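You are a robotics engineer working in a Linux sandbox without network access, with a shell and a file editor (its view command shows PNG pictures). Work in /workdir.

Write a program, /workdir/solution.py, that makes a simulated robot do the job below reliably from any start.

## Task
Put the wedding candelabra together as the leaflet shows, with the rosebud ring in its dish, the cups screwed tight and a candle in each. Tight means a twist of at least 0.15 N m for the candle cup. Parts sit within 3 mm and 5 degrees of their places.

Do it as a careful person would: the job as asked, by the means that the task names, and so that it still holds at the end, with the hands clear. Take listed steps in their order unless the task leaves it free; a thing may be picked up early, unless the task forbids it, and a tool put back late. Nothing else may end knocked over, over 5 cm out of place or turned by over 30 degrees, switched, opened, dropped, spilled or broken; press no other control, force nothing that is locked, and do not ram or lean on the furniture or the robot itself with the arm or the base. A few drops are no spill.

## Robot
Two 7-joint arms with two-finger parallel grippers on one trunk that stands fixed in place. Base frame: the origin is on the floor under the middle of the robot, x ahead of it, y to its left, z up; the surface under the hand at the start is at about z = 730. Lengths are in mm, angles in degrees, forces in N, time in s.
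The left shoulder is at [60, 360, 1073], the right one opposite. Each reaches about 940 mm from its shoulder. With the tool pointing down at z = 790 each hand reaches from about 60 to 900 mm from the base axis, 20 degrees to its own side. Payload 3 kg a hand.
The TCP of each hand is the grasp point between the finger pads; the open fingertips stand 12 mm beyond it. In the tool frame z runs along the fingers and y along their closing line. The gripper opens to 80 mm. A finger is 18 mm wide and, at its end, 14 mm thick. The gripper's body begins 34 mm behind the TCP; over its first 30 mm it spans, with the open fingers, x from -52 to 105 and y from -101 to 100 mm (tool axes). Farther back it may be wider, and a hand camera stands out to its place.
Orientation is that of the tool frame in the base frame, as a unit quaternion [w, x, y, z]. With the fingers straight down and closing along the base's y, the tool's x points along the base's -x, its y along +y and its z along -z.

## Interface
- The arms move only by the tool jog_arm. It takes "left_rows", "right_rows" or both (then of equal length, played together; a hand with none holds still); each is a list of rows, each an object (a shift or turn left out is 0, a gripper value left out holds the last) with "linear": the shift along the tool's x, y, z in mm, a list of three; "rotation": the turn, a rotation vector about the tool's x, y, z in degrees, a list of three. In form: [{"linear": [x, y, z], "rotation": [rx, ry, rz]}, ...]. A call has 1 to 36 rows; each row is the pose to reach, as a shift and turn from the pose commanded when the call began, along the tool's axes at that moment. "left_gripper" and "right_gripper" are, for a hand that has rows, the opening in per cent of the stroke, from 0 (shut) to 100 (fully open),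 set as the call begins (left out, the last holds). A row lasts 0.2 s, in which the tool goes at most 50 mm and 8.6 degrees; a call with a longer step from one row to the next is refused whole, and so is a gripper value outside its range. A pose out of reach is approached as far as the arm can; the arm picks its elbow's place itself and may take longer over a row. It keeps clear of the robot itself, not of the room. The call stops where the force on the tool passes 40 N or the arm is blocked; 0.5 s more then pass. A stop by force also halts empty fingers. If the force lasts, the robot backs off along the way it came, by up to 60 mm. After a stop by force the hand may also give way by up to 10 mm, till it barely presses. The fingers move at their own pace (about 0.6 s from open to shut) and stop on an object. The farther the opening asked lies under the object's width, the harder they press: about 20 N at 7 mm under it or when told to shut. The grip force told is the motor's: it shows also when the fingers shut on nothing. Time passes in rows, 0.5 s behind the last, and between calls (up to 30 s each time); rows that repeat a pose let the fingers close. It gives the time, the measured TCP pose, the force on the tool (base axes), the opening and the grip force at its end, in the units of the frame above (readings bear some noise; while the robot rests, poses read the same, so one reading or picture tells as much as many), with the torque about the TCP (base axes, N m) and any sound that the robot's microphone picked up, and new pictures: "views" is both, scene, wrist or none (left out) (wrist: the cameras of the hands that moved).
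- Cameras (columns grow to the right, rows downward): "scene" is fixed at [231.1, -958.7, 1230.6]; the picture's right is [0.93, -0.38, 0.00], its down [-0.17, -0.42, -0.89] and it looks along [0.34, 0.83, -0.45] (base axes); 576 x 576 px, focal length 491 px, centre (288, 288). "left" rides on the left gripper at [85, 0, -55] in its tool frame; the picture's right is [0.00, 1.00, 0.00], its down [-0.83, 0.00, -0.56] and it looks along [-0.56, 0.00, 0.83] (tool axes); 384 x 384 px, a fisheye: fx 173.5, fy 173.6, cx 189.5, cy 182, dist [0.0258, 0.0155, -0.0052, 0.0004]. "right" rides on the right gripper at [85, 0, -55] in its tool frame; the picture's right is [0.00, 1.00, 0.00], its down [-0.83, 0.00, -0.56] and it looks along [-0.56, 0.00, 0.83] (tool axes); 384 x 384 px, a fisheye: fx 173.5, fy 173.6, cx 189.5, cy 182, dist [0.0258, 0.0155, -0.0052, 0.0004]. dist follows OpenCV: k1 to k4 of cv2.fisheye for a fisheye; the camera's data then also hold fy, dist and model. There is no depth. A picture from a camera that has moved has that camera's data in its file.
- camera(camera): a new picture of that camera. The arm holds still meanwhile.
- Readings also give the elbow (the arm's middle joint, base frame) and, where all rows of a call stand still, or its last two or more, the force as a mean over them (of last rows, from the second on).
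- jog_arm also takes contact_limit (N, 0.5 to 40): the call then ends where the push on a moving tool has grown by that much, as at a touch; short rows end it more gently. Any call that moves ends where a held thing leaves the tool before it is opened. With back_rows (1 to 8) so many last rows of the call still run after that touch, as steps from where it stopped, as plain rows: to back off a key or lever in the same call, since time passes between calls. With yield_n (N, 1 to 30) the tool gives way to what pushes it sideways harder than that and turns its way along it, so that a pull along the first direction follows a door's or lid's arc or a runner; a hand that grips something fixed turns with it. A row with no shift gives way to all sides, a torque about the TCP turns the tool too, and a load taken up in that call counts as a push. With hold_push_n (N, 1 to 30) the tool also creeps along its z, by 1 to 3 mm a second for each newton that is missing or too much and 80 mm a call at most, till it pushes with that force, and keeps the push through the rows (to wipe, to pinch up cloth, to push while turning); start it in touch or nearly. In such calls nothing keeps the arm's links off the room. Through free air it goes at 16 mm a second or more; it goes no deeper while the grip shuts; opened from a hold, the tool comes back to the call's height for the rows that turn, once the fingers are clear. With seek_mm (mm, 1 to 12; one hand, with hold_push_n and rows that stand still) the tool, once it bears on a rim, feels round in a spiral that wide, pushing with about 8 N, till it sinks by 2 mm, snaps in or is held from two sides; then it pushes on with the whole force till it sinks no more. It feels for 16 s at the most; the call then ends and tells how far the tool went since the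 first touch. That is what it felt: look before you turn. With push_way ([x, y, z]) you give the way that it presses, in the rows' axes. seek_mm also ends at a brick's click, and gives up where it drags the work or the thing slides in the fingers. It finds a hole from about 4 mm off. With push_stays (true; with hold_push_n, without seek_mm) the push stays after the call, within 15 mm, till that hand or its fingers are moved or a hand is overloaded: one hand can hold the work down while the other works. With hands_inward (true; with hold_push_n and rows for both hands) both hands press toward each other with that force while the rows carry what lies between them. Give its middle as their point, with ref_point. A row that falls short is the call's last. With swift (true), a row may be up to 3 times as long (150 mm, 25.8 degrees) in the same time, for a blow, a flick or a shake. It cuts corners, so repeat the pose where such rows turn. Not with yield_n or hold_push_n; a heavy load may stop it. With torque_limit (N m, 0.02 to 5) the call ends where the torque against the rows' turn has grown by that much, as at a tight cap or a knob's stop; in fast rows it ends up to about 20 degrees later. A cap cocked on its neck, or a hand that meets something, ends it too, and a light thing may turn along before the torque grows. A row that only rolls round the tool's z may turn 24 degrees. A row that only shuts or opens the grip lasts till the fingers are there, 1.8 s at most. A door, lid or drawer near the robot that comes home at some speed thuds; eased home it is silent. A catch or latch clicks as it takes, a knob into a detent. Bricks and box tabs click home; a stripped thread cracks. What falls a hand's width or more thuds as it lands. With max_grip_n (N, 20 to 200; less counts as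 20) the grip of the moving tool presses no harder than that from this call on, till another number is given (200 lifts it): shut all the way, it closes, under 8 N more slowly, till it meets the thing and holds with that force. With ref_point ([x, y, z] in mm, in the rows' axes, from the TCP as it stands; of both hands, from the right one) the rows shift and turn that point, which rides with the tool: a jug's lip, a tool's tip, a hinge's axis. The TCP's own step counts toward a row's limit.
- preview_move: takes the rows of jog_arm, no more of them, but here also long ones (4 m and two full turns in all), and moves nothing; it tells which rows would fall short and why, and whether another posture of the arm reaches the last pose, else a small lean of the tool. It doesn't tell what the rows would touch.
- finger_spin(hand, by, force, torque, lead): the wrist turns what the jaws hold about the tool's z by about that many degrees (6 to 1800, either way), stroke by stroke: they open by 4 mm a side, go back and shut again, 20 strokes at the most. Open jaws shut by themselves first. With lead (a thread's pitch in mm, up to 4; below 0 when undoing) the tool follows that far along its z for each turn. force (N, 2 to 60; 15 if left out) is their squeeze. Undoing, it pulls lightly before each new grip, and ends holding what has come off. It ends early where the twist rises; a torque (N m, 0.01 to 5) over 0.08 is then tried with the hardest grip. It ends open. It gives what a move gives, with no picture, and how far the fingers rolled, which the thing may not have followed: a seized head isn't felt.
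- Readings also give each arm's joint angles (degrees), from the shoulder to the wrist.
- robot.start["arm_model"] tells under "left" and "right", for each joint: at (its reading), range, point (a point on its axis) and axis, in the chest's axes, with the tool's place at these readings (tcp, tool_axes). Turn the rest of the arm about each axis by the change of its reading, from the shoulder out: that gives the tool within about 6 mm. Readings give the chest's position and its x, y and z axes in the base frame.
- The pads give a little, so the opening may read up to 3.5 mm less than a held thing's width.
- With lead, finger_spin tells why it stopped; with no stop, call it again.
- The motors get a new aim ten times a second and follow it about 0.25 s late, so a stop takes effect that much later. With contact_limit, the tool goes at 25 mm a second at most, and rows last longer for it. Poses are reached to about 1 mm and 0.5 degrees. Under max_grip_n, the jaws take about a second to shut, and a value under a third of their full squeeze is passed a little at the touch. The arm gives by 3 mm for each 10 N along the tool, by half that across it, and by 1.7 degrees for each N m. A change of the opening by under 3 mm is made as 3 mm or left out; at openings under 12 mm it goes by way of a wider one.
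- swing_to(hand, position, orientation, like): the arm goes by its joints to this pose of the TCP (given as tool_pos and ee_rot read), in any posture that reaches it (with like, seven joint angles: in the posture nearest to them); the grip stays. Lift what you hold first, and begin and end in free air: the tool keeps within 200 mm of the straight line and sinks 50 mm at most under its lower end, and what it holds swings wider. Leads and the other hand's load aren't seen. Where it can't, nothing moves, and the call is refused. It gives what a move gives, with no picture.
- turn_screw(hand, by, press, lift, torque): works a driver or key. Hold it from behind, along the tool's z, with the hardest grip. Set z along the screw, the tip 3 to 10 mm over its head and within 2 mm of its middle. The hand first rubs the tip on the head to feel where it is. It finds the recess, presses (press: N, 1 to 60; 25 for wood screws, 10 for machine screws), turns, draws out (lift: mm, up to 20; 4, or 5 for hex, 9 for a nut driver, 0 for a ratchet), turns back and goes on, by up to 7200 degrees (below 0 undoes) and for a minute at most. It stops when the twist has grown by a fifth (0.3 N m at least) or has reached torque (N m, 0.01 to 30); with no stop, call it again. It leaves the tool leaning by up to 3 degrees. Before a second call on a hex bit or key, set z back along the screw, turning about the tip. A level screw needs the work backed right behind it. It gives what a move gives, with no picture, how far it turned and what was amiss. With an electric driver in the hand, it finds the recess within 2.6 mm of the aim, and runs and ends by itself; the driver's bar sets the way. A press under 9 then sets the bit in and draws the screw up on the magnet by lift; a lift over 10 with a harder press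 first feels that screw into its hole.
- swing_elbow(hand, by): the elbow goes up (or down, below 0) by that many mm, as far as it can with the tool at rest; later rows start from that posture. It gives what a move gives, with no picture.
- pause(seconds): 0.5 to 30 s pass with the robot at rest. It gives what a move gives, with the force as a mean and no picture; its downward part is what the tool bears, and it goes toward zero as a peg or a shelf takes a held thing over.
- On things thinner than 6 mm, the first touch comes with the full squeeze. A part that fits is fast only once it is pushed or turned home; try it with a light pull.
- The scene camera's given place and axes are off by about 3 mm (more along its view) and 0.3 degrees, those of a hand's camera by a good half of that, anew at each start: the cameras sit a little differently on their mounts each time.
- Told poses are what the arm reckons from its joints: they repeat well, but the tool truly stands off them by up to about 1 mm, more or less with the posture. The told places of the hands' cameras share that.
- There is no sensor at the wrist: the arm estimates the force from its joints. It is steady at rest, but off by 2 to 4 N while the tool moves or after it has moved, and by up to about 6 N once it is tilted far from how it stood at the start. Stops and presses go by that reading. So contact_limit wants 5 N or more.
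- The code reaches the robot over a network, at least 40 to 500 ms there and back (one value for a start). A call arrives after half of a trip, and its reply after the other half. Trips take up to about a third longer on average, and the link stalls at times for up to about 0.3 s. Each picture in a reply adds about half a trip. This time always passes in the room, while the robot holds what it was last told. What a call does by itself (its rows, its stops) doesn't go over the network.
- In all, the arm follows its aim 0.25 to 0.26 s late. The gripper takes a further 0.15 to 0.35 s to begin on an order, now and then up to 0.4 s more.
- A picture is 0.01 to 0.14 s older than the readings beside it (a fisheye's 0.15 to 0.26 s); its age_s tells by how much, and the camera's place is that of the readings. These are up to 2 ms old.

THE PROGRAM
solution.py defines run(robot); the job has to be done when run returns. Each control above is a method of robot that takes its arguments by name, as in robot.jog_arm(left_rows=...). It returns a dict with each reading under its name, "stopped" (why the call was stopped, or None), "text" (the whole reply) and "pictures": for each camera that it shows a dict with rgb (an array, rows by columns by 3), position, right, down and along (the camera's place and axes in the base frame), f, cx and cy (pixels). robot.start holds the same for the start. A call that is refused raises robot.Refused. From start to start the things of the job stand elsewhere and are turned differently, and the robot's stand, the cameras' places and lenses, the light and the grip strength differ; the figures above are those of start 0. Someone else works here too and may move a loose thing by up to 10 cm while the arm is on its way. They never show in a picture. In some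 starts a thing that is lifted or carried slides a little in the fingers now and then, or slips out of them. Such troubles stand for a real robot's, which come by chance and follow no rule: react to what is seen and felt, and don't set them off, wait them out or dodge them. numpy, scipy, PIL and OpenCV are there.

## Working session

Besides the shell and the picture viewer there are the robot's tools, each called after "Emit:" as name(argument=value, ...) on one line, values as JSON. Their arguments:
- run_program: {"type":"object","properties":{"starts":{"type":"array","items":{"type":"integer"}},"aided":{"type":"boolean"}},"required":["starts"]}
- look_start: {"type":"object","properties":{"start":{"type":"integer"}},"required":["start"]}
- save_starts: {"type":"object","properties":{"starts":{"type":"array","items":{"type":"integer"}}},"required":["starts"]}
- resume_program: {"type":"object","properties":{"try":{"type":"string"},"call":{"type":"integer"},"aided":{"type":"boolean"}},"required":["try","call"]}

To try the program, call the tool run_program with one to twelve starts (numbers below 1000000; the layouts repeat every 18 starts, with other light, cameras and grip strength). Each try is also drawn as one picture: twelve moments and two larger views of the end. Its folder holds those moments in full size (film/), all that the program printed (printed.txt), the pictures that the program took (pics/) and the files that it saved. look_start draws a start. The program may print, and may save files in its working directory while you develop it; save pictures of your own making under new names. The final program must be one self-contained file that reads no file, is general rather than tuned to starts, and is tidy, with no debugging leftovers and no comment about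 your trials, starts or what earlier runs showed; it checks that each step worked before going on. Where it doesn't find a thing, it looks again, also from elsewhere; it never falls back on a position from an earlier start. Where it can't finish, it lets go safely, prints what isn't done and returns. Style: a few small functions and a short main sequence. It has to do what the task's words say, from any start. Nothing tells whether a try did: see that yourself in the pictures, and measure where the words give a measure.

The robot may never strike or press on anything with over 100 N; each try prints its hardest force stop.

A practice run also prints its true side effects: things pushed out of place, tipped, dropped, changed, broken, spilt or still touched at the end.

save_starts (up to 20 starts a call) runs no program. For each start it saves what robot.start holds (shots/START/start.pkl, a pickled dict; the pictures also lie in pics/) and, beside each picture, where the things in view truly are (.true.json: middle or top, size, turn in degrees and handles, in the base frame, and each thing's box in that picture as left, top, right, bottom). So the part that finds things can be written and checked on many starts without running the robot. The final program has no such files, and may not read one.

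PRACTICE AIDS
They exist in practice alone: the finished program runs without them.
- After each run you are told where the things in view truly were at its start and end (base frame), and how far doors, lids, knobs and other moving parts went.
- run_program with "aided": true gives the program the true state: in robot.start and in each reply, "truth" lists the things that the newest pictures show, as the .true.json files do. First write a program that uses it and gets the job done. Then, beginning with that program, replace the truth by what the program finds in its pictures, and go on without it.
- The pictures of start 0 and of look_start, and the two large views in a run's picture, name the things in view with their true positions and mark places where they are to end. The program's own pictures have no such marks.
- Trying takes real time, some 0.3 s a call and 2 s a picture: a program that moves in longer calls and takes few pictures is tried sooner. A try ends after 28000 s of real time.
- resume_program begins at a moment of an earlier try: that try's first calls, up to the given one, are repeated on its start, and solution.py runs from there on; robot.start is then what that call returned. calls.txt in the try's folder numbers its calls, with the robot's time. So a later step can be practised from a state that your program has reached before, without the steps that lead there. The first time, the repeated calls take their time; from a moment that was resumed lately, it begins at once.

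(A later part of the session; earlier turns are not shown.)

```bash
cd /workdir; cat src/c_view.py src/d_arm.py
```

```text
# ---------------------------------------------------------------- pictures

class View:
    """A hand camera's picture, with its colours taken relative to the table's grey."""

    def __init__(self, picture, lens_error, tool, opening):
        self.lens, self.tool, self.opening = picture, tool, opening
        self.centre = np.array([picture["cx"], picture["cy"]]) - 0.5
        self.axes = np.array([picture["right"], picture["down"], picture["along"]])
        self.eye = picture["position"] + tool[:3, :3] @ lens_error
        rgb = picture["rgb"].astype(np.float32) + 1
        some = rgb[30:230:3, 60:330:3].reshape(-1, 3)
        tint = np.abs(np.log(some / some.mean(1, keepdims=True))).max(1)
        self.rgb = rgb / np.median(some[tint < max(0.16, np.percentile(tint, 20))], 0)
        self.chroma = np.ptp(self.rgb, axis=2)
        rows, columns = np.indices(self.chroma.shape)
        across, below = columns - picture["cx"], rows - picture["cy"]
        self.in_frame = (np.hypot(across, below) < 200) & (below < 112 - 0.0011 * across ** 2)
        self.in_frame[:3] = self.in_frame[:, :3] = self.in_frame[:, -3:] = False
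        self.open = self.in_frame & ~self.cover([carried(tool, piece) for piece in fingers(opening)])

    def bent(self, theta):
        return theta * np.polyval([*self.lens["dist"][::-1], 1], theta ** 2)

    def pixels(self, points):
        seen, lens = (points - self.eye) @ self.axes.T, self.lens
        radius = np.hypot(seen[..., 0], seen[..., 1]) + 1e-9
        scale = self.bent(np.arctan2(radius, seen[..., 2])) / radius
        return seen[..., :2] * scale[..., None] * [lens["f"], lens["fy"]] + self.centre

    def spot(self, mask, height):
        """Where the ray through the middle of a mask meets this height."""
        moments, lens, thetas = cv2.moments(mask.view(np.uint8)), self.lens, np.linspace(0, 1.5, 100)
        flat = np.array([moments["m10"], moments["m01"]]) / max(moments["m00"], 1) - self.centre
        theta = np.interp(norm(flat) / lens["f"], self.bent(thetas), thetas)
        ray = np.r_[np.sin(theta) * unit(flat), np.cos(theta)] @ self.axes
        return self.eye + ray * (height - self.eye[2]) / min(ray[2], -0.05)

    def sample(self, image, points):
        """The image's values where these points show; 0 outside the picture."""
        where = self.pixels(points)
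        return ndimage.map_coordinates(image, [where[..., 1], where[..., 0]], order=1, output=np.float32)

    def cover(self, pieces):
        """The pixels that these convex pieces cover."""
        mask = np.zeros(self.chroma.shape, np.uint8)
        for piece in pieces:
            cv2.fillConvexPoly(mask, cv2.convexHull(np.int32(16 * self.pixels(piece))), 1, shift=4)
        return mask.view(bool)

    def past(self, thing, margin=4):
        """This view without the thing's place in it."""
        view = copy.copy(self)
        view.open = self.open & ~ndimage.binary_dilation(self.cover(thing.pieces()), iterations=margin)
        return view

    def coloured(self, colour):
        red, green, blue = np.moveaxis(cv2.GaussianBlur(self.rgb, (0, 0), 0.7), 2, 0)
        light = (red + green + blue) / 3 + 0.1
        warmth, redness = (red - blue) / light, (red - green) / np.maximum(red - blue, 0.01)
        mask = {"brass": (warmth > 0.36) & (redness < 0.4) & (redness > 0.1) | (warmth > 0.15) & (light > 1.8),
                "warm": warmth > 0.3,
                "wood": (warmth > 0.3) & (redness > 0.41) & (redness < 0.58),
                "wax": (warmth > 0.1) & (warmth < 0.3) & (light > 0.85),
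                "flowers": (light < 0.95) & (self.chroma > 0.13 * light) & (warmth > -0.05) & (warmth < 0.5)
                & ((redness < 0.1) | (redness > 0.62))}[colour]
        return ndimage.binary_closing(mask, iterations=3 if colour == "flowers" else 1) & self.open

    @cached_property
    def bare(self):
        """Where the picture shows nothing but a table top."""
        tone = np.log(cv2.GaussianBlur(self.rgb, (0, 0), 1.0) + 0.1)
        slope = np.hypot(cv2.Sobel(tone, -1, 1, 0), cv2.Sobel(tone, -1, 0, 1)).max(2) / 8
        plain = ndimage.binary_opening((slope < 0.028) & self.open)
        labels, count = ndimage.label(plain & (np.ptp(tone, axis=2) < 0.16))
        grey_top = labels == 1 + np.argmax(np.bincount(labels.ravel(), minlength=count + 2)[1:])
        blue_top = plain & (tone[..., 2] - tone[..., 0] > 0.3)
        return ndimage.binary_dilation(grey_top | blue_top, iterations=2)


def outline(view, pieces):
    """Points along the silhouette of convex pieces, about a pixel apart, and their outward normals."""
    along = unit(pieces[0].mean(0) - view.eye)
    across = unit(np.cross(along, view.axes[1] + 0.1))
    basis = view.lens["f"] * np.array([across, np.cross(along, across)]).T
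    points, normals, walls = [], [], []
    for piece in pieces:
        rays = piece - view.eye
        flat = rays @ basis / np.maximum(rays @ along, 1)[:, None]
        ring = cv2.convexHull(np.float32(flat), returnPoints=False)[:, 0]
        ring = np.r_[ring, ring[0]]
        corners, sides = rays[ring[:-1]], np.diff(rays[ring], axis=0)
        walls.append(unit(np.cross(sides, corners)))
        lengths = np.r_[0, np.cumsum(norm(np.diff(flat[ring], axis=0), axis=1))]
        at = np.interp(np.arange(0.5, lengths[-1], 1.2), lengths, np.arange(len(lengths)))
        points.append(corners[at.astype(int)] + (at % 1)[:, None] * sides[at.astype(int)])
        normals.append(walls[-1][at.astype(int)])
    points, normals = np.vstack(points), np.vstack(normals)
    outermost = np.all([((points + 0.3 * normals) @ wall.T).max(1) > 0 for wall in walls], axis=0)
    return points[outermost] + view.eye, normals[outermost]


def edges(view, image, points, normals, reach):
    """For each outline point: how many pixels farther out the image drops, whether that drop is clear,
    and whether the picture can't tell, because the point is hidden or lies before another thing."""
    steps = np.arange(-reach - 2, reach + 2.1, 0.5)
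    pixel = norm(points - view.eye, axis=1) / view.lens["f"]
    profiles = view.sample(image, points[:, None] + (pixel[:, None] * steps)[..., None] * normals[:, None])
    drops = -ndimage.gaussian_filter1d(profiles, 1.0, order=1, mode="nearest")
    rows = np.arange(len(points))
    best = 4 + np.argmax((drops * np.exp(-0.5 * (steps / reach) ** 2))[:, 4:-4], 1)
    before, peak, after = (drops[rows, best + k] for k in (-1, 0, 1))
    offsets = steps[best] + 0.5 * np.clip((before - after) / np.minimum(2 * (before - 2 * peak + after), -1e-6), -1, 1)
    inside, outside = profiles[rows, best - 4], profiles[rows, best + 4]
    shown = view.sample(view.open if image is view.chroma else view.in_frame, points) > 0.9
    clear = shown & (inside - outside > 0.07) & (outside < 0.5 * inside)
    return offsets, pixel, clear, ~shown | ~clear & (outside > 0.12)


def match(views, pieces, frame, doubt, images=None, reaches=(6, 4, 3, 2, 2)):
    """Moves the pieces till their outline lies on the pictures' edges; gives that motion and a score up to 1.

    doubt tells how far they may be off: three shifts and three turns, in the axes of frame."""
    local, moved, doubt = [carried(inv(frame), piece) for piece in pieces], frame, np.array(doubt, float)
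    total = np.zeros(7)
    for reach in reaches:
        found = []
        for view, image in zip(views, images or [view.chroma for view in views]):
            points, normals = outline(view, [carried(moved, piece) for piece in local])
            offsets, pixel, clear, hidden = edges(view, image, points, normals, reach)
            slopes = np.c_[normals @ moved[:3, :3], np.radians(np.cross(points - moved[:3, 3], normals)) @ moved[:3, :3]]
            found.append((np.c_[slopes * doubt / pixel[:, None], np.full(len(pixel), 0.3)], offsets, clear, hidden))
        slopes, offsets, clear, hidden = map(np.concatenate, zip(*found))
        step = np.zeros(7)
        for spread in (0.5, 0.3, 0.2, 0.2):
            weights = clear / (1 + ((offsets - slopes @ step) / (spread * reach)) ** 2)
            step = np.linalg.solve(slopes.T @ (slopes * weights[:, None]) + np.eye(7), slopes.T @ (weights * offsets) - total)
        total[:6] += step[:6]
        moved = moved @ shift(step[:3] * doubt[:3]) @ turn(step[3:6] * doubt[3:])
    hits = clear & (np.abs(offsets - slopes[:, :6] @ step[:6]) < 1.0)
    return moved @ inv(frame), hits.sum() / (len(hits) - 0.6 * hidden.sum() + 1)


def lens_error(views):
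    """How far the camera sits from its told place, from where the dark finger pads show."""
    shifts = []
    for view in views:
        dark = np.maximum(0, 0.8 - view.rgb.mean(2))
        pieces = [carried(view.tool, pad) for pad in pads(view.opening)]
        motion, _ = match([view], pieces, view.tool, (2, 2, 2, 0, 0, 0), [dark], (4, 3, 2, 2))
        shifts.append((inv(view.tool) @ motion @ view.tool)[:3, 3])
    return -np.median(shifts, 0)


def refined(thing, views, doubt=(8, 8, 0.3, 0, 0, 15)):
    motion, score = match(views, thing.pieces(), shift(thing.middle()), doubt)
    return Thing(thing.kind, motion @ thing.pose, score)


def guesses(view, blob, kinds):
    """The things lying on the table that would look most like this blob."""
    _, _, wide, high = cv2.boundingRect(blob.view(np.uint8))
    size = np.hypot(wide, high) * norm(view.spot(blob, TABLE + 15) - view.eye) / view.lens["f"]
    found = []
    for kind in kinds:
        if not 0.5 < size / norm(SPANS[kind]) < 1.5:
            continue
        for rest in RESTS[kind]:
            yaws = range(0, 180, 10) if kind in ("bar", "rack") else [0] if abs(rest[2, 2]) > 0.5 else range(0, 360, 30)
            options = []
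            for yaw in yaws:
                thing = Thing(kind, shift(TABLE * Z) @ turn(yaw * Z) @ rest)
                place = view.spot(blob, thing.middle()[2])
                thing.pose = shift(place - thing.middle()) @ thing.pose
                thing.pose = shift(place - view.spot(view.cover(thing.pieces()) & view.open, place[2])) @ thing.pose
                cover = view.cover(thing.pieces()) & view.open
                thing.score = np.count_nonzero(cover & blob) / np.count_nonzero(cover | blob)
                options.append(thing)
            found += sorted(options, key=lambda t: -t.score)[:3]
    return sorted([t for t in found if t.score > 0.4], key=lambda t: -t.score)[:6]


def witnesses(views, point):
    """The views that show a point best."""
    showing = [view for view in views if view.sample(view.open, point[None])[0] > 0.9]
    return sorted(showing, key=lambda view: norm(view.eye - point))[:4]


def blobs(views, kinds, reach=260.0):
    """The patches that have the colour of one of these kinds and lie on the grey table, the nearest first."""
    found = []
    for view, colour in itertools.product(views, COLOURS):
        suspects = [kind for kind in COLOURS[colour] if kind in kinds]
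        if not suspects:
            continue
        labels, _ = ndimage.label(view.coloured(colour), np.ones((3, 3)))
        bluish = view.rgb[..., 2] > 1.3 * view.rgb[..., 0]
        for label in np.flatnonzero(np.bincount(labels.ravel())[1:] > 30) + 1:
            blob = ndimage.binary_fill_holes(labels == label)
            spot = view.spot(blob, TABLE + 15)
            around = ndimage.binary_dilation(blob, iterations=6) & ~blob
            if norm((spot - view.eye)[:2]) < reach and bluish[around].mean() < 0.1:
                found.append((norm(spot - view.eye), view, blob, suspects))
    return [entry[1:] for entry in sorted(found, key=lambda entry: entry[0])]


def detect(views, kinds, known):
    """Things of these kinds that lie on the table and aren't known yet, the surest first."""
    found = []
    for view, blob, suspects in blobs(views, kinds):
        settled = known + [t for t in found if t.score > 0.8]
        rest = blob & ~ndimage.binary_dilation(view.cover([p for t in settled for p in t.pieces()]), iterations=3)
        if np.count_nonzero(rest) < max(30, 0.08 * np.count_nonzero(blob)):
            continue
        fits = [refined(t, witnesses(views, t.middle()) or [view]) for t in guesses(view, rest, suspects)]
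        found += sorted(fits, key=lambda t: t.score)[-1:]
    return sorted([t for t in found if t.score > (0.65 if t.kind == "rack" else 0.55)], key=lambda t: -t.score)


def share(thing, view, mask):
    """Which share of the thing's place in the picture the mask covers."""
    place = view.cover(thing.pieces()) & view.open
    return np.count_nonzero(mask & place) / (np.count_nonzero(place) + 1)


def gap(a, b):
    """How far two guesses at the same thing lie apart."""
    return np.abs(np.vstack(a.pieces()) - np.vstack(b.pieces())).max()


def search_stand(view, base, with_bar):
    """The rough motion that brings the foot's rim, and the ends of the bar, to where the view shows brass."""
    brass = cv2.GaussianBlur(np.float32(view.coloured("brass")), (0, 0), 1.5)
    spots = base[:3, 3] + level_shifts(120, 4)
    rim, beyond = (view.sample(brass, spots[:, None] + circle(radius, 6, 24)).mean(1) for radius in (57, 69))
    found = shift(spots[np.argmax(rim - beyond)] - base[:3, 3]) @ base
    ways = [found @ turn(yaw * Z) for yaw in (range(-90, 90, 3) if with_bar else [0])]
    arms = np.array([[side * x, 0, 100] for side in (-1, 1) for x in (62, ARM)])
    return max(ways, key=lambda way: view.sample(brass, carried(way, arms)).sum()) @ inv(base)


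def ring_offset(view, base):
    """How far the ring lies off the column, from where its eight pink buds show."""
    red, green, blue = np.moveaxis(cv2.GaussianBlur(view.rgb, (0, 0), 1.0), 2, 0)
    pink = np.clip((red + blue - 2 * green) / ((red + green + blue) / 3 + 0.1), 0, 0.6) * (blue > 0.75 * green)
    pink, offsets = cv2.GaussianBlur(pink, (0, 0), 2.5), level_shifts(7, 0.25)
    buds = [carried(base @ turn(yaw * Z), circle(32.5, 53.5, 8)) for yaw in range(0, 45, 3)]
    return offsets[np.argmax(np.max([view.sample(pink, offsets[:, None] + way).mean(1) for way in buds], axis=0))]

# ---------------------------------------------------------------- the arms

class Arm:
    """One arm: its last readings, its kinematics and its moves."""

    def __init__(self, robot, side):
        self.robot, self.side, self.sign = robot, side, 1 if side == "left" else -1
        model, chest = robot.start["arm_model"][side], np.array(robot.start["chest position"])
        self.zero, self.limits = np.array(model["at"]), np.array(model["range"])
        self.pivots, self.axes = model["point"] + chest, unit(np.array(model["axis"]))
        self.tool = shift(model["tcp"] + chest)
        self.tool[:3, :3] = Rotation.from_matrix(np.transpose(model["tool_axes"])).as_matrix()
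        self.home = shift(330, self.sign * 590, 1060) @ down()
        self.lens_error, self.postures, self.failed = np.zeros(3), {}, []
        self.note(robot.start)

    def note(self, reply):
        self.pose = shift(reply[f"{self.side}_tool_pos"])
        self.pose[:3, :3] = Rotation.from_quat(np.roll(reply[f"{self.side}_ee_rot"], -1)).as_matrix()
        self.joints = np.array(reply[f"{self.side}_joint angles"])
        self.width = reply[f"{self.side}_grip_width"]
        self.stopped = reply.get("stopped")
        return reply

    def forward(self, joints):
        """The tool's pose, and each joint's place and axis."""
        spins = Rotation.from_rotvec(self.axes * (joints - self.zero)[:, None], degrees=True).as_matrix()
        link, pivots, axes = np.eye(4), [], []
        for spin, pivot, axis in zip(spins, self.pivots, self.axes):
            pivots.append(carried(link, pivot))
            axes.append(link[:3, :3] @ axis)
            link[:3, :3] = link[:3, :3] @ spin
            link[:3, 3] = pivots[-1] - link[:3, :3] @ pivot
        return link @ self.tool, np.array(pivots), np.array(axes)

    def wound(self, pose, wrist):
        """The tool's yaw, counted the way that gives about this angle of the last joint."""
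        _, _, z, w = Rotation.from_matrix((pose @ down())[:3, :3]).as_quat()
        near = bearing(pose[:3, 3] - self.pivots[0]) + self.sign * wrist
        return near + wrapped(2 * np.degrees(np.arctan2(z, w)) - near)

    def posture(self, pose, spare=(20, 5, 30, 9, 30, 15, 18)):
        """Joint angles that reach the pose with so much to spare to their limits, or None."""
        key = tuple(np.round(pose, 2).ravel())
        if key not in self.postures:
            self.postures[key] = self.solve(pose)
        joints = self.postures[key]
        fits = joints is not None and np.all(np.abs(joints - self.limits.mean(1)) < np.ptp(self.limits, axis=1) / 2 - spare)
        return joints if fits else None

    def reaches(self, pose):
        return self.posture(pose, (5, 2, 5, 3, 5, 3, -20)) is not None

    def solve(self, pose):
        if norm(carried(pose, WRIST) - self.pivots[0]) > 800:
            return None
        azimuth = bearing(pose[:3, 3] - self.pivots[0])
        joints = np.array([-self.sign * azimuth, 30, 0, 110, 0, 40,
                           self.sign * (self.wound(pose, -45) - azimuth)])
        middle, half = self.limits.mean(1), np.ptp(self.limits, axis=1) / 2
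        for step in range(26):
            tool, pivots, axes = self.forward(joints)
            error = np.r_[(pose - tool)[:3, 3] / 200, np.radians(rotation_of(pose @ inv(tool)))]
            slope = np.r_[np.cross(axes, tool[:3, 3] - pivots).T / 200, axes.T]
            ease = -0.1 * ((joints - middle) / half) ** 5 * (step < 20)
            change = ease + slope.T @ np.linalg.solve(slope @ slope.T + 1e-3 * np.eye(6), error - slope @ ease)
            joints = joints + np.degrees(change) * min(1, 0.4 / np.abs(change).max())
        return joints if norm(error) < 0.004 else None

    def forearm(self, joints):
        """Points on the skin of the forearm and the wrist."""
        _, pivots, _ = self.forward(joints)
        return (np.linspace(pivots[3], pivots[5], 12)[:, None] + 58 * BALL).reshape(-1, 3)

    def coded(self, pose, wrist):
        """The pose as (x, y, z, yaw, tilt), with the yaw that the last joint reaches at about this angle."""
        yaw = self.wound(pose, wrist)
        return np.r_[pose[:3, 3], yaw, rotation_of(inv(down(yaw)) @ pose)]

    def rows(self, poses):
        """The poses as rows from the present one; their turns run on past half a circle."""
        rows, spin = [], np.zeros(3)
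        for step in inv(self.pose) @ poses:
            short = rotation_of(step)
            spin = min(short, short - 360 * unit(short), key=lambda way: norm(way - spin))
            rows.append({"linear": step[:3, 3].tolist(), "rotation": spin.tolist()})
        return {f"{self.side}_rows": rows}

    def can_follow(self, poses):
        reply = self.robot.preview_move(**self.rows(poses[::-(len(poses) // 36 + 1)][::-1]))
        return "fall short" not in reply["text"]

    def jog(self, poses, opening=None, **options):
        """Runs through the poses, settles at the last one and tells whether nothing stopped the hand."""
        if opening is not None:
            options[f"{self.side}_gripper"] = min(100.0, opening / 0.8)
        for first in range(0, len(poses), 22):
            batch = poses[first:first + 22]
            self.note(self.robot.jog_arm(**self.rows(batch + batch[-1:] * 2), **options))
            if self.stopped or not self.is_at(batch[-1], 8):
                return False
        return True

    def move(self, goal, step=20.0, **options):
        """Goes straight to a goal nearby."""
        return self.jog(between(self.coded(self.pose, self.joints[6]), self.coded(goal, self.joints[6]), step), **options)

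    def over(self, goal):
        return (self.pose - goal)[2, 3]

    def touch(self, goal, beyond=7.0):
        """Comes straight down on a goal till something bears the hand; gives how far over the goal that is."""
        self.move(raised(goal, self.over(goal)))
        self.move(raised(goal, -beyond), step=5, contact_limit=7)
        return self.over(goal)

    def seek(self, width):
        """Feels round for a hole under what the hand holds."""
        self.jog([self.pose] * 2, hold_push_n=8, seek_mm=width, push_way=(-self.pose[2, :3]).tolist())

    def rise(self, by):
        return self.move(raised(self.pose, by))

    def is_at(self, goal, tolerance):
        error = inv(self.pose) @ goal
        return norm(error[:3, 3]) < tolerance and norm(rotation_of(error)) < tolerance

    def wrist_for(self, pose):
        joints = self.posture(pose)
        return np.inf if joints is None else joints[6]

    def is_twisted(self):
        """Whether the arm has drifted far from its easiest posture."""
        joints = self.posture(self.pose)
        return joints is None or np.abs(joints - self.joints)[:5].max() > 35

    def swing(self, goal):
        """Goes to a goal in free air by the joints, ending in the easiest posture."""
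        joints = self.posture(goal)
        try:
            self.note(self.robot.swing_to(
                hand=self.side, position=goal[:3, 3].tolist(), like=list(self.joints if joints is None else joints),
                orientation=np.roll(Rotation.from_matrix(goal[:3, :3]).as_quat(), 1).tolist()))
        except self.robot.Refused:
            return False
        return self.is_at(goal, 8)

    def grip(self, opening):
        self.jog([self.pose], opening)
        return self.width

    def look(self):
        picture = self.robot.camera(camera=self.side)["pictures"][self.side]
        return View(picture, self.lens_error, self.pose, self.width)
```

```bash
cd /workdir; cat src/e_table.py src/f_plan.py
```

```text
# ---------------------------------------------------------------- the table

CELL, CORNER, GRID = 2.5, np.array([340.0, -850.0]), (336, 640)
MARGINS = (2, 6, 12, 20)
SHOULDER = np.array([60.0, 360.0])


def widened(heights, by):
    return cv2.dilate(heights, cv2.getStructuringElement(cv2.MORPH_ELLIPSE, (2 * round(by / CELL) + 1,) * 2))


def stamped(pieces):
    """How high these pieces stand over each cell of the grid."""
    heights = np.zeros(GRID, np.float32)
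    for piece in sorted(pieces, key=lambda p: p[:, 2].max()):
        corners = np.int32(16 * (piece[:, :2] - CORNER) / CELL)[:, ::-1].copy()
        cv2.fillConvexPoly(heights, cv2.convexHull(corners), piece[:, 2].max(), shift=4)
    return heights


def carved(views):
    """How high anything may stand over each cell: up to where some picture sees past it to a table top."""
    level = np.moveaxis(np.indices(GRID)[:, ::2, ::2], 0, 2) * CELL + CORNER
    spots, hidden = np.insert(level, 2, TABLE, axis=2), np.ones(level.shape[:2], bool)
    while hidden.any() and spots[..., 2].max() < TABLE + 280:
        hidden[hidden] = np.all([view.sample(view.bare, spots[hidden]) < 0.5 for view in views], axis=0)
        spots[hidden, 2] += 10
    return np.float32(spots[..., 2] * (spots[..., 2] > TABLE + 10)).repeat(2, 0).repeat(2, 1)


class Skyline:
    """Tells how far points stay from all that stands on the table."""

    def __init__(self, heights):
        self.layers = [np.pad(widened(heights, margin), 1) + margin for margin in MARGINS]

    def room(self, points):
        cells = tuple(np.int32(np.clip((points[:, :2] - CORNER) / CELL + 1.5, 0, np.add(GRID, 1))).T)
        room = 0
        for margin, layer in zip(MARGINS, self.layers):
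            if np.any(points[:, 2] < np.maximum(layer[cells], TABLE + 1)):
                break
            room = margin
        return room


@dataclass
class Table:
    """What is known of the loose parts, of the candelabra and of whatever else stands about."""
    loose: list
    mounted: list
    others: np.ndarray

    def things(self, kind=None):
        return [thing for thing in self.loose + self.mounted if kind in (None, thing.kind)]

    def pieces(self):
        return [piece for thing in self.things() for piece in thing.pieces()]

    def without(self, thing):
        return Table([other for other in self.loose if other is not thing],
                     [other for other in self.mounted if other is not thing], self.others)

    def skyline(self, seat=None):
        """With a seat, the column that a part goes over on its way there is left out."""
        pieces = [p for p in self.pieces() if seat is None or norm(p[:, :2] - seat[:2, 3], axis=1).max() > 19]
        return Skyline(np.maximum(self.others, stamped(pieces)))

    def free_spot(self):
        """A place in the open that both arms reach, well away from the parts that are fetched last."""
        late = stamped([piece for kind in ("pan", "cup", "rack") for t in self.things(kind) for piece in t.pieces()])
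        taken = np.maximum(self.others, stamped(self.pieces()))
        room = np.minimum(*[ndimage.distance_transform_edt(heights == 0) * CELL / wanted
                            for heights, wanted in ((late, 165), (taken, 105))])
        spots = np.array(list(itertools.product(range(410, 661, 15), range(-300, 301, 15))))
        spots = spots[norm(np.abs(spots) - SHOULDER, axis=1) > 425]
        merit = np.minimum(room[tuple(np.int32((spots - CORNER) / CELL).T)], 1) - norm(spots - [410, -50], axis=1) / 1600
        return shift(spots[np.argmax(merit)], TABLE)

    def map_others(self, views):
        heights = np.where(widened(stamped(self.pieces()), 22) > 0, np.float32(0), carved(views))
        self.others = np.minimum(heights, self.others) if self.others.any() else heights

    def forget(self, thing):
        self.loose = [other for other in self.loose if other is not thing and self.bearer(other) is not thing]

    def bearer(self, thing):
        """What stands on the table for this thing: the rack for a candle in it, else the thing itself."""
        racked = thing.kind == "candle" and thing.pose[2, 2] > 0.9 and thing.pose[2, 3] > TABLE + 4
        return self.things("rack")[0] if racked else thing

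    def review(self, views):
        """Forgets the loose things that these views show to have moved, and adds those that are new."""
        for thing in [thing for thing in self.loose if self.bearer(thing) is thing]:
            near = [view for view in witnesses(views, thing.middle()) if angle(view.eye - thing.middle(), Z) < 55]
            if near:
                fit = refined(thing, near)
                if fit.score > 0.6 and gap(fit, thing) > 7:
                    self.forget(thing)
                    self.loose.append(fit)
                elif fit.score < 0.6 and share(thing, near[0], near[0].bare) > 0.35:
                    self.forget(thing)
        self.add(views, [kind for kind in SHAPES if kind != "candle"])
        for rack in self.things("rack"):
            self.review_rack(views, rack)
        self.add(views, ["candle"])

    def review_rack(self, views, rack):
        for hole in (-65, 0, 65):
            candle = Thing("candle", rack.pose @ shift(hole, 0, 8))
            known = [other for other in self.things("candle") if apart(other.pose, candle.pose) < 15]
            shares = [share(candle, view, view.coloured("wax")) for view in witnesses(views, candle.middle())]
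            if shares and known and np.mean(shares) < 0.2:
                self.forget(known[0])
            elif shares and not known and np.mean(shares) > 0.4 and self.lacks("candle"):
                self.loose.append(candle)

    def lacks(self, kind):
        return len(self.things(kind)) < COUNTS[kind]

    def add(self, views, kinds):
        for thing in detect(views, [kind for kind in kinds if self.lacks(kind)], self.things()):
            gaps = [norm(thing.middle() - other.middle()) / (SPANS[thing.kind][1] + SPANS[other.kind][1])
                    for other in self.things()]
            if self.lacks(thing.kind) and min(gaps, default=1) > 0.4:
                self.loose.append(thing)

    def follow_mounted(self, view):
        """Moves the candelabra to where this view shows it, and gives that motion; None if it doesn't show."""
        base, pieces = self.mounted[0].pose, [piece for thing in self.mounted for piece in thing.pieces()]
        with_bar = any(thing.kind == "bar" for thing in self.mounted)
        for guess in (np.eye(4), search_stand(view, base, with_bar)):
            motion, score = match([view], [carried(guess, p) for p in pieces], guess @ base, (4, 4, 0, 0, 0, 3 * with_bar))
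            if score > 0.4:
                for thing in self.mounted:
                    thing.pose = motion @ guess @ thing.pose
                return motion @ guess
        return None

    def shows(self, view, part):
        """Whether a mounted part's colour shows where no other part accounts for it, as far as the view can tell."""
        for other in self.without(part).mounted if part.kind != "ring" else ():
            view = view.past(other, 1)
        colour, = [colour for colour, kinds in COLOURS.items() if part.kind in kinds]
        hidden = np.count_nonzero(view.cover(part.pieces()) & view.open) < 60
        return hidden or share(part, view, view.coloured(colour)) > 0.15

# ---------------------------------------------------------------- choosing grips and ways

ROUND = range(0, 360, 15)
SIDEWAYS = (90, 75, 62, -90, -75, -60, -45)


@dataclass
class Hold:
    """A way to hold a part; the hand's angles count in the part's own frame."""
    kind: str
    height: float        # of the TCP over the part's base
    widths: tuple        # the least and the most that the grip reads on it
    loose: float         # the opening on the way in
    pitches: tuple
    yaws: tuple = ROUND
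    rolls: tuple = (0,)
    squeeze: float = 0   # the opening asked to hold it


HOLDS = [
    Hold("foot", 104, (8, 13.5), 34, (0, 15, 30)),
    Hold("dish", 19, (66, 75), 54, (42, 50), squeeze=80),
    Hold("ring", 32.5, (13.3, 20), 0, (42,), squeeze=40),
    Hold("sleeve", 52, (23.5, 28), 44, (0, 15, 30, 62, -45)),
    Hold("bar", 17, (23.5, 27), 44, (0, 12, 25), yaws=(0, 30, -30, 180, 150, -150)),
    Hold("pan", 6, (46.5, 51), 64, (0, 15, 30, 45)),
    Hold("cup", 25, (26.5, 30), 44, (0, 20, 135, -135) + SIDEWAYS),
    Hold("cup", 18, (34, 38), 52, (90,), rolls=(90, -90)),
    Hold("candle", 87, (18, 22), 38, (0, 15, 30) + SIDEWAYS),
]


@dataclass
class Plan:
    cost: float
    thing: Thing = None
    arm: Arm = None
    hold: Hold = None
    grip: np.ndarray = None   # the tool's pose in the part's frame
    goal: np.ndarray = None   # the part's pose at the end


def grips(thing):
    """The holds and tool poses, in the part's frame, that come from above, close level and spare the table."""
    for hold in HOLDS:
        for yaw, pitch, roll in itertools.product(hold.yaws, hold.pitches, hold.rolls) if hold.kind == thing.kind else ():
            pose = thing.pose @ shift(hold.height * Z) @ down(yaw, pitch) @ turn(roll * Z)
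            if abs(pose[2, 1]) < 0.05 and pose[2, 2] < -0.6:
                lowest = carried(pose, np.vstack(fingers(hold.loose)))[:, 2].min()
                yield hold, inv(thing.pose) @ raised(pose, max(0, TABLE + 2.2 - lowest))


def effort(arm, pose, opening, skyline):
    """How awkward this pose is for the arm: infinite where it is out of reach or touches something."""
    if pose[2, 2] > 0.1 or abs(pose[2, 1]) > 0.1 or norm(carried(pose, WRIST)[:2] - SHOULDER * [1, -arm.sign]) < 280:
        return np.inf
    rooms = [skyline.room(carried(pose, points)) for points in (np.vstack(fingers(opening)), HAND)]
    joints = arm.posture(pose) if rooms[0] and rooms[1] > 2 else None
    if joints is None:
        return np.inf
    rooms.append(skyline.room(arm.forearm(joints)))
    if rooms[2] < 6:
        return np.inf
    strain = np.sum(((joints - arm.limits.mean(1)) / np.ptp(arm.limits, axis=1) * 2) ** 6)
    strain += 0.03 * max(0, 60 - joints[3]) + 0.01 * angle(pose[:3, 2], -Z)
    failures = sum(norm((pose - other)[:2, 3]) < 20 and np.abs(pose - other)[:3, :3].max() < 0.4 for other in arm.failed)
    return np.sum([40, 200, 200] / np.array(rooms)) - 22 + 10 * strain + 30 * failures


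def best_plan(table, arms, things, goals):
    """The easiest way to bring one of these things to one of the goals, which are (pose, cost) pairs."""
    best = Plan(np.inf)
    for thing in things:
        here, there = table.without(thing).skyline(), table.without(thing).skyline(goals[0][0])
        picks = [Plan(effort(arm, thing.pose @ grip, hold.loose, here), thing, arm, hold, grip)
                 for hold, grip in grips(thing) for arm in arms]
        efforts = {}
        for pick in sorted(picks, key=lambda plan: plan.cost):
            for goal, extra in goals if pick.cost < best.cost else ():
                key = (pick.arm, *np.round(goal @ pick.grip, 1).ravel())
                if key not in efforts:
                    efforts[key] = effort(pick.arm, goal @ pick.grip, pick.hold.loose, there)
                if pick.cost + efforts[key] + extra < best.cost:
                    best = replace(pick, cost=pick.cost + efforts[key] + extra, goal=goal)
    return best


def turned(kind, seat):
    """The poses in which a part fits its seat."""
    return [(seat @ turn(yaw * Z), 0) for yaw in ((0, 180) if kind == "bar" else ROUND)]


def plan_aside(table, arms, thing, seat):
    """The easiest way to lay the thing down in the open, so that it can go to its seat from there."""
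    others = table.without(thing)
    spot, goals = others.free_spot(), []
    for rest, yaw in itertools.product(RESTS[thing.kind][:2], range(0, 360, 45)):
        staged = Thing(thing.kind, spot @ turn(yaw * Z) @ rest)
        goals.append((staged.pose, 40 + best_plan(others, arms, [staged], turned(thing.kind, seat)).cost))
    return best_plan(table, arms, [thing], goals)


def plan_for(table, arms, things, seat):
    """The easiest way to the seat for one of these things or, failing that, to a better place on the table."""
    plans = [best_plan(table, arms, things, turned(things[0].kind, seat))]
    if plans[0].cost > 60:
        plans += [plan_aside(table, arms, thing, seat) for thing in things]
    return min(plans, key=lambda plan: plan.cost)


def seat_of(kind, offset, base):
    return base @ shift(offset, 0, SEATS[kind])


def cup_trouble(table, arms, base):
    """How hard it is to bring the loose cups to a candelabra whose bar lies along the x axis of base."""
    top = [Thing(kind, seat_of(kind, offset, base)) for kind, offset in STEPS if kind in ("bar", "pan")]
    built = Table([t for t in table.loose if t.kind != "bar"], table.mounted + top, table.others)
    return sum(min(plan_for(built, arms, [cup], seat_of("cup", 0, base)).cost, 500) for cup in built.things("cup"))


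def plan_drag(table, arms, pan):
    """An arm and two poses between which one fingertip, set into the pan, draws it into the open."""
    skyline, options = table.without(pan).skyline(), []
    for arm, yaw, pitch, side in itertools.product(arms, ROUND, (0, 32, 40), (-47, 47)):
        start = shift(pan.pose[:3, 3] + 20 * Z) @ down(yaw, pitch) @ shift(side * Y)
        cost = effort(arm, start, 80, skyline)
        for heading in (135, 180, -135) if cost < np.inf else ():
            pulls = [shift(length * turn(heading * Z)[:3, 0]) for length in (50, 100)]
            room = min(skyline.room(carried(pull, pan.pieces()[0] + 2 * Z)) for pull in pulls)
            pulled = max(effort(arm, pull @ start, 80, skyline) for pull in pulls)
            options.append((cost + pulled + (200 / room if room else np.inf), arm, start, pulls[-1] @ start))
    return min(options, key=lambda option: option[0], default=(np.inf,))


def routes(arm, goal, skyline, body):
    """The ways to the goal on which the body clears everything, as lists of legs; of each kind the lowest."""
    joints = arm.posture(goal)
    ends = np.array([arm.coded(arm.pose, arm.joints[6]), arm.coded(goal, arm.joints[6] if joints is None else joints[6])])
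    heights = np.arange(ends[:, 2].min(), 1170, 25)
    kinds = list(itertools.product((False, True), (1e4, 720, 600)))
    for margin, height, (upright, limit) in itertools.product((20, 6, 2), heights, kinds):
        if (upright, limit) not in kinds:
            continue
        tops, inner = ends.copy(), ends.copy()
        inner[:, 0], inner[:, 2] = np.minimum(ends[:, 0], limit), np.maximum(ends[:, 2], height)
        inner[:, 4:] *= not upright
        tops[:, 2] = np.minimum(inner[:, 2], np.where(ends[:, 0] > limit, ends[:, 2] + 120, np.inf))
        stops = [ends[0], tops[0], inner[0], inner[1], tops[1], ends[1]]
        legs = [between(a, b) if norm(a - b) > 0.01 else [] for a, b in zip(stops, stops[1:])]
        level = sum(legs[1:4], [])
        if (all(skyline.room(carried(pose, body)) >= margin for pose in level)
                and all(arm.reaches(pose) for pose in legs[0][-1:] + level[::-3])):
            kinds.remove((upright, limit))
            yield [leg for leg in legs if leg]
```

```bash
cd /workdir; cat src/g_job.py
```

```text
# ---------------------------------------------------------------- the work

class Job:
    def __init__(self, robot):
        self.robot, self.arms = robot, [Arm(robot, side) for side in ("left", "right")]
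        self.table = Table([], [], np.zeros(GRID, np.float32))
        self.held = None

    @property
    def base(self):
        """The foot's pose; once the bar is on, its x axis runs along the bar."""
        return self.table.mounted[0].pose

    # moving

    def body(self, arm, opening):
        load = SHAPES[self.held.thing.kind] if self.held and self.held.arm is arm else []
        return np.vstack([HAND, *fingers(opening), *(carried(inv(self.held.grip), piece) for piece in load)])

    def travel(self, arm, goal, opening=None):
        for legs in routes(arm, goal, self.table.skyline(), self.body(arm, max(arm.width, opening or 0))):
            if not legs or arm.can_follow(sum(legs, [])):
                if not all(arm.jog(leg, opening) for leg in legs):
                    raise Mishap(f"the {arm.side} hand didn't get there: {arm.stopped}")
                return
        arm.failed.append(goal)
        raise Mishap(f"the {arm.side} hand has no clear way")

    def park(self, arm):
        if not arm.is_at(arm.home, 10):
            self.travel(arm, arm.home)
        if arm.is_twisted():
            arm.swing(arm.home)

    def ready(self, arm):
        """Gets the other arm out of the way, and this one into an easy posture."""
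        for each in self.arms:
            if each is not arm or each.is_twisted():
                self.park(each)

    # looking

    def survey(self, sway=0.0):
        """Looks over the whole table with both hands."""
        views = []
        for arm in self.arms:
            self.park(self.arms[arm is self.arms[0]])
            self.park(arm)
            lanes, seen = (320, 90) if arm.sign > 0 else (-520, -320, -100), []
            for x, yaw, pitch, ys in ((400, 0, 20, lanes), (600, 0, 10, lanes[::-1]), (790, -160, 20, lanes)):
                for y in ys:
                    poses = [shift(x - abs(sway) * (x > 400), y + sway, z) @ down(yaw * arm.sign, pitch) @ shift(-CAMERA)
                             for z in (1050, 1120)]
                    for pose in [p for p in poses if effort(arm, p, 80, self.table.skyline()) < 20][:1]:
                        self.travel(arm, pose, 80)
                        seen.append(arm.look())
            arm.lens_error = arm.lens_error + lens_error(seen)
            views += [View(view.lens, arm.lens_error, view.tool, view.opening) for view in seen]
        self.table.review(views)
        self.table.map_others(views)

    def held_part(self):
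        return Thing(self.held.thing.kind, self.held.arm.pose @ inv(self.held.grip))

    def sight_base(self, arm, yaws, aside, pitch=0.0):
        """Finds where the candelabra stands now, from the first of these yaws that suits the arm; where that
        fails, from higher up. Gives the view, and how the candelabra has moved."""
        skyline, body = self.table.skyline(), self.body(arm, arm.width)
        for heights in ((215, 255, 345), (345, 300)):
            poses = (raised(shift(self.base[:3, 3]), height) @ turn(yaw * Z) @ shift(aside * X) @ down(0, pitch)
                     for yaw in yaws for height in heights)
            pose = next((p for p in poses if skyline.room(carried(p, body)) > 12
                         and effort(arm, p, arm.width, skyline) < 12), None)
            if pose is not None:
                self.travel(arm, pose)
                view = arm.look()
                motion = self.table.follow_mounted(view.past(self.held_part()) if self.held else view)
                if motion is not None:
                    return view, motion
        raise Mishap("the candelabra isn't to be seen")

    def sight_from_above(self, arm, tool):
        """Looks down on the candelabra, past what the hand holds, with the hand turned much like this tool."""
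        yaw, pitch = arm.coded(tool, 0)[[3, 5]]
        yaws = yaw + np.array(sorted(wrapped(np.array(ROUND)), key=abs))
        aside = 180 if self.held and self.held.hold.squeeze else 85
        return self.sight_base(arm, yaws, aside, pitch if self.held and 0 < pitch < 55 else 0)

    def sight_from_aside(self, arm):
        """Looks at the candelabra aslant, across its bar."""
        yaws = [bearing(self.base[:3, 0]) + yaw for yaw in ROUND if 40 < yaw % 180 < 140]
        return self.sight_base(arm, sorted(yaws, key=lambda yaw: abs(wrapped(yaw - arm.coded(arm.pose, 0)[3]))), -65)[0]

    def sight_slide(self, view):
        """Finds whether a part that is turned upright on its way has slid, the way that it hung when it was lifted."""
        plan = self.held
        mask = view.coloured("wax" if plan.thing.kind == "candle" else "warm")
        grips = [shift(slide * plan.thing.pose[2, :3]) @ plan.grip for slide in range(13)]
        covers = [view.cover(Thing(plan.thing.kind, plan.arm.pose @ inv(grip)).pieces()) & view.open for grip in grips]
        slide = np.argmax([np.count_nonzero(cover & mask) - np.count_nonzero(cover & ~mask) for cover in covers])
        if slide >= 5:
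            plan.grip = grips[slide]

    def approach(self, arm, thing, grip, opening):
        """Comes down over a thing, looking on the way; ends just above the grip and gives the thing as seen there."""
        self.ready(arm)
        views = []
        for height in [h for h in (140, 100) if arm.posture(raised(thing.pose @ grip, h)) is not None][:1] + [48]:
            self.travel(arm, raised(thing.pose @ grip, height), opening)
            views.append(arm.look())
            self.table.review(views[-1:])
            if thing not in self.table.loose:
                raise Mishap(f"the {thing.kind} isn't where it was")
        bearer = self.table.bearer(thing)
        motion, _ = match(views, bearer.pieces(), shift(bearer.middle()), (3, 3, 0.5, 0, 0, 4))
        seen = Thing(bearer.kind, motion @ bearer.pose)
        latest = refined(seen, views[-1:], (3, 3, 0.5, 0, 0, 4))
        if bearer is thing and (latest.score < 0.35 or gap(latest, seen) > 6):
            self.table.forget(thing)
            raise Mishap(f"the {thing.kind} isn't where it was")
        arm.move(raised(motion @ thing.pose @ grip, 45))
        return Thing(thing.kind, motion @ thing.pose)

    # handling

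    def take(self, plan):
        arm, hold = plan.arm, plan.hold
        thing = self.approach(arm, plan.thing, plan.grip, hold.loose)
        self.table.forget(plan.thing)
        reached = arm.move(thing.pose @ plan.grip, step=6, contact_limit=9)
        if not (reached and hold.widths[0] < arm.grip(hold.squeeze) < hold.widths[1]):
            arm.failed.append(arm.pose)
            arm.grip(hold.loose)
            arm.rise(50)
            raise Mishap(f"the {arm.side} hand got no proper hold of the {thing.kind}")
        offset = (thing.pose @ plan.grip - arm.pose)[:3, 3] @ arm.pose[:3, 1]
        thing.pose = shift(-offset * arm.pose[:3, 1]) @ thing.pose
        self.held = replace(plan, thing=thing, grip=inv(thing.pose) @ arm.pose)
        if not arm.move(raised(arm.pose, 55 if thing.kind == "candle" else 35), step=9):
            raise Mishap(f"the {thing.kind} didn't come up: {arm.stopped}")

    def let_go(self, rise):
        arm, hold, self.held = self.held.arm, self.held.hold, None
        arm.grip(hold.loose)
        arm.rise(rise)

    def set_down(self, goal):
        """Puts the held part down, at a pose on the table or in the rack."""
        plan = self.held
        self.travel(plan.arm, raised(goal @ plan.grip, 45))
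        plan.arm.touch(goal @ plan.grip, 5)
        thing = Thing(plan.thing.kind, goal)
        self.table.loose.append(thing)
        self.let_go(50)
        return thing

    def drag(self, pan):
        cost, *way = plan_drag(self.table, self.arms, pan)
        if cost == np.inf:
            raise Mishap("no hand reaches the pan")
        arm, start, end = way
        seen = self.approach(arm, pan, inv(pan.pose) @ start, 80)
        arm.touch(seen.pose @ inv(pan.pose) @ start)
        arm.rise(1.5)
        arm.move(end @ inv(start) @ arm.pose, step=6)
        arm.rise(50)
        pan.pose = end @ inv(start) @ shift(10 * unit((start - end)[:3, 3])) @ pan.pose

    def fetch(self, kind, offset):
        """Takes a part of this kind in a grip that suits its seat, laying it down once on the way if need be."""
        for _ in range(4):
            things, seat = [t for t in self.table.loose if t.kind == kind], seat_of(kind, offset, self.base)
            if not things:
                raise Mishap(f"no {kind} is to be seen")
            plan = plan_for(self.table, self.arms, things, seat)
            if plan.cost == np.inf and kind == "pan":
                self.drag(things[0])
                continue
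            if plan.cost == np.inf:
                break
            self.take(plan)
            if norm((plan.goal - seat)[:3, 3]) < 1:
                return self.held
            self.set_down(plan.goal)
        raise Mishap(f"no hand can bring the {kind} to its place")

    @staticmethod
    def lower(arm, place, kind):
        """Lowers a part till it is seated, feeling round for the hole where it comes down on a rim instead.

        The pans and cups sink so little that their stud's top is touched first, to compare with."""
        lowest, highest = -5, SLACK.get(kind)
        if highest is None:
            on_stud = arm.touch(place @ shift(7 * Y))
            lowest, highest = on_stud - (STUD - SEATS[kind]) * np.array([1.7, 0.45])
            arm.rise(5)
        if arm.touch(place) > highest:
            arm.seek(5)
        elif kind in SLACK and arm.over(place) > 3:
            arm.seek(2)
        return lowest < arm.over(place) < highest

    def drop_ring(self, arm, place):
        """Lowers the ring to just over the dish, with the column between the fingers, and lets it slip off them."""
        goal = raised(place, 10)
        if arm.touch(goal, 0) > 8:
            arm.seek(4)
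            if arm.over(goal) > 8:
                return False
            arm.move(goal @ shift((inv(goal) @ arm.pose)[1, 3] * Y))
        arm.grip(10)
        self.held.hold = replace(self.held.hold, loose=20)
        return True

    def seat(self, plan):
        """Brings the held part onto its seat and lets go, if it gets there."""
        arm, kind = plan.arm, plan.thing.kind
        view, motion = self.sight_from_above(arm, plan.goal @ plan.grip)
        if abs(plan.thing.pose[2, 2]) < 0.9:
            self.sight_slide(view)
        plan.goal = motion @ plan.goal
        place, over = plan.goal @ plan.grip, TABLE + (STUD + 50 if kind == "candle" else STUD + 20) - plan.goal[2, 3]
        self.travel(arm, raised(place, over))
        if not (self.drop_ring(arm, place) if kind == "ring" else self.lower(arm, place, kind)):
            arm.rise(over - arm.over(place))
            return False
        self.let_go(max(50, over + 5))
        return True

    def mount(self, kind, offset):
        plan = self.fetch(kind, offset)
        if not (self.seat(plan) or self.seat(plan)):
            raise Mishap(f"the {kind} didn't go onto its seat")
        part = Thing(kind, plan.goal)
        self.table.mounted.append(part)
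        if not self.table.shows(self.sight_from_aside(plan.arm), part):
            self.table.mounted.remove(part)
            raise Mishap(f"the {kind} isn't on its seat")

    def come_over(self, pose, height, opening):
        """Brings a hand over a part of the candelabra, to grip straight down on it; gives the arm and that grip."""
        skyline = self.table.skyline(pose)
        options = [(arm, pose @ shift(height * Z) @ down(yaw)) for arm in self.arms for yaw in ROUND]
        arm, tool = min(options, key=lambda option: effort(*option, opening, skyline)
                        + abs(option[0].wrist_for(option[1]) + 45) / 30 + 3 * option[0].is_at(option[0].home, 10))
        self.ready(arm)
        tool = self.sight_from_above(arm, tool)[1] @ tool
        self.travel(arm, raised(tool, 40), opening)
        return arm, tool

    def stand_foot(self):
        """Stands the foot where there is room to build on it."""
        if not self.table.things("foot"):
            raise Mishap("no foot is to be seen")
        foot, = self.table.things("foot")
        spot = self.table.without(foot).free_spot()
        plan = best_plan(self.table, self.arms, [foot], turned("foot", spot))
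        if apart(foot.pose, spot) > 25 and plan.cost < np.inf:
            self.take(plan)
            foot = self.set_down(plan.goal)
        self.table.loose.remove(foot)
        self.table.mounted.append(foot)

    def centre_ring(self):
        """Pushes the ring to the middle of its dish with the shut fingers, where it has come to lie off it."""
        arm = max(self.arms, key=lambda each: apart(each.pose, each.home))
        for pushes in range(4):
            offset = ring_offset(self.sight_from_aside(arm), self.base)
            if norm(offset) < 1.5 + 0.3 * pushes:
                return
            skyline = self.table.skyline()
            sides = [shift(self.base[:3, 3]) @ turn((bearing(offset) + swerve) * Z) for swerve in (0, 25, -25)]
            arm, side = min(itertools.product(self.arms, sides), key=lambda option: angle(option[1][:3, 0], offset)
                            + effort(option[0], option[1] @ shift(59, 0, 63) @ down(), 0, skyline) + 20 * (option[0] is not arm))
            self.ready(arm)
            side = self.sight_from_above(arm, side @ down())[1] @ side
            self.travel(arm, side @ shift(59, 0, 100) @ down(), 0)
            for radius, height in ((59, 63), (53, 63), (59, 66), (59, 100)):
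                arm.move(side @ shift(radius, 0, height) @ down(), step=5, contact_limit=7)
        raise Mishap("the ring lies off the middle of its dish")

    def feel_square(self):
        """Finds how the column's square is turned, from its width in three directions."""
        arm, tool = self.come_over(self.base, 104, 34)
        yaws, widths = [], []
        for roll in (-30, 0, 30):
            arm.move(raised(tool, 35 * (not yaws)) @ turn(roll * Z))
            arm.move(tool @ turn(roll * Z), step=6, contact_limit=9)
            widths.append(arm.grip(0))
            yaws.append(bearing(arm.pose[:3, 1]))
            arm.grip(24)
        arm.rise(45)
        turns = np.arange(0, 90, 0.25)
        slant = np.radians(np.array(yaws) - turns[:, None])
        misfit = widths - 9 * (np.abs(np.cos(slant)) + np.abs(np.sin(slant)))
        best = np.argmin(misfit.std(1))
        if misfit[best].std() > 0.15 or abs(misfit[best].mean()) > 0.6:
            raise Mishap(f"the column's square reads {widths} mm")
        ways = [shift(self.base[:3, 3]) @ turn((turns[best] + quarter) * Z) for quarter in (0, 90)]
        self.table.mounted[0].pose = min(ways, key=lambda base: cup_trouble(self.table, self.arms, base))

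    def mount_bar(self):
        self.feel_square()
        self.mount("bar", 0)

    def tighten(self):
        """Screws down the cup that was set on last."""
        cup = self.table.mounted[-1]
        (arm, tool), rolled, tight = self.come_over(cup.pose, 27, 44), 0, False
        for _ in range(6):
            arm.move(raised(tool, -rolled / 360), step=6, contact_limit=9)
            reply = arm.note(self.robot.finger_spin(hand=arm.side, by=400, lead=1.0, torque=0.25))
            rolled += abs(reply.get("fingers rolled", 0))
            tight = "twist" in (arm.stopped or "")
            if tight:
                break
        arm.grip(44)
        arm.rise(45)
        if not tight:
            raise Mishap("the cup doesn't get tight")
        cup.pose = raised(cup.pose, -3.5)

    # setbacks and the end

    def empty_hands(self):
        """Puts what a hand still holds back where it lay."""
        plan = self.held
        if plan and not plan.hold.widths[0] - 1 < plan.arm.grip(plan.hold.squeeze) < plan.hold.widths[1] + 1:
            self.let_go(20)
        elif plan:
            self.set_down(plan.thing.pose)

    def persist(self, step, *arguments):
        """Does a step, taking stock after each setback; tells whether it worked."""
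        for attempt in range(7):
            try:
                if attempt:
                    self.empty_hands()
                    if any(self.table.lacks(kind) for kind in SHAPES):
                        self.survey(sway=(0, 60, -60)[attempt % 3])
                step(*arguments)
                return True
            except Mishap as mishap:
                print(f"Setback: {mishap}.")
        return False

    def withdraw(self):
        for action in (self.empty_hands, lambda: self.park(self.arms[0]), lambda: self.park(self.arms[1])):
            try:
                action()
            except Mishap as mishap:
                print(f"Setback: {mishap}.")


def run(robot):
    job = Job(robot)
    steps = [("look over the table", job.survey), ("stand the foot", job.stand_foot)]
    for kind, offset in STEPS:
        steps.append((f"set on the {kind}", job.mount_bar if kind == "bar" else partial(job.mount, kind, offset)))
        if kind == "ring":
            steps.append(("centre the ring", job.centre_ring))
        if kind == "cup":
            steps.append(("screw the cup tight", job.tighten))
    while steps and job.persist(steps[0][1]):
        steps.pop(0)
    job.withdraw()
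    print("Not done: " + ", ".join(name for name, _ in steps) + "." if steps else "The candelabra is put together.")
```

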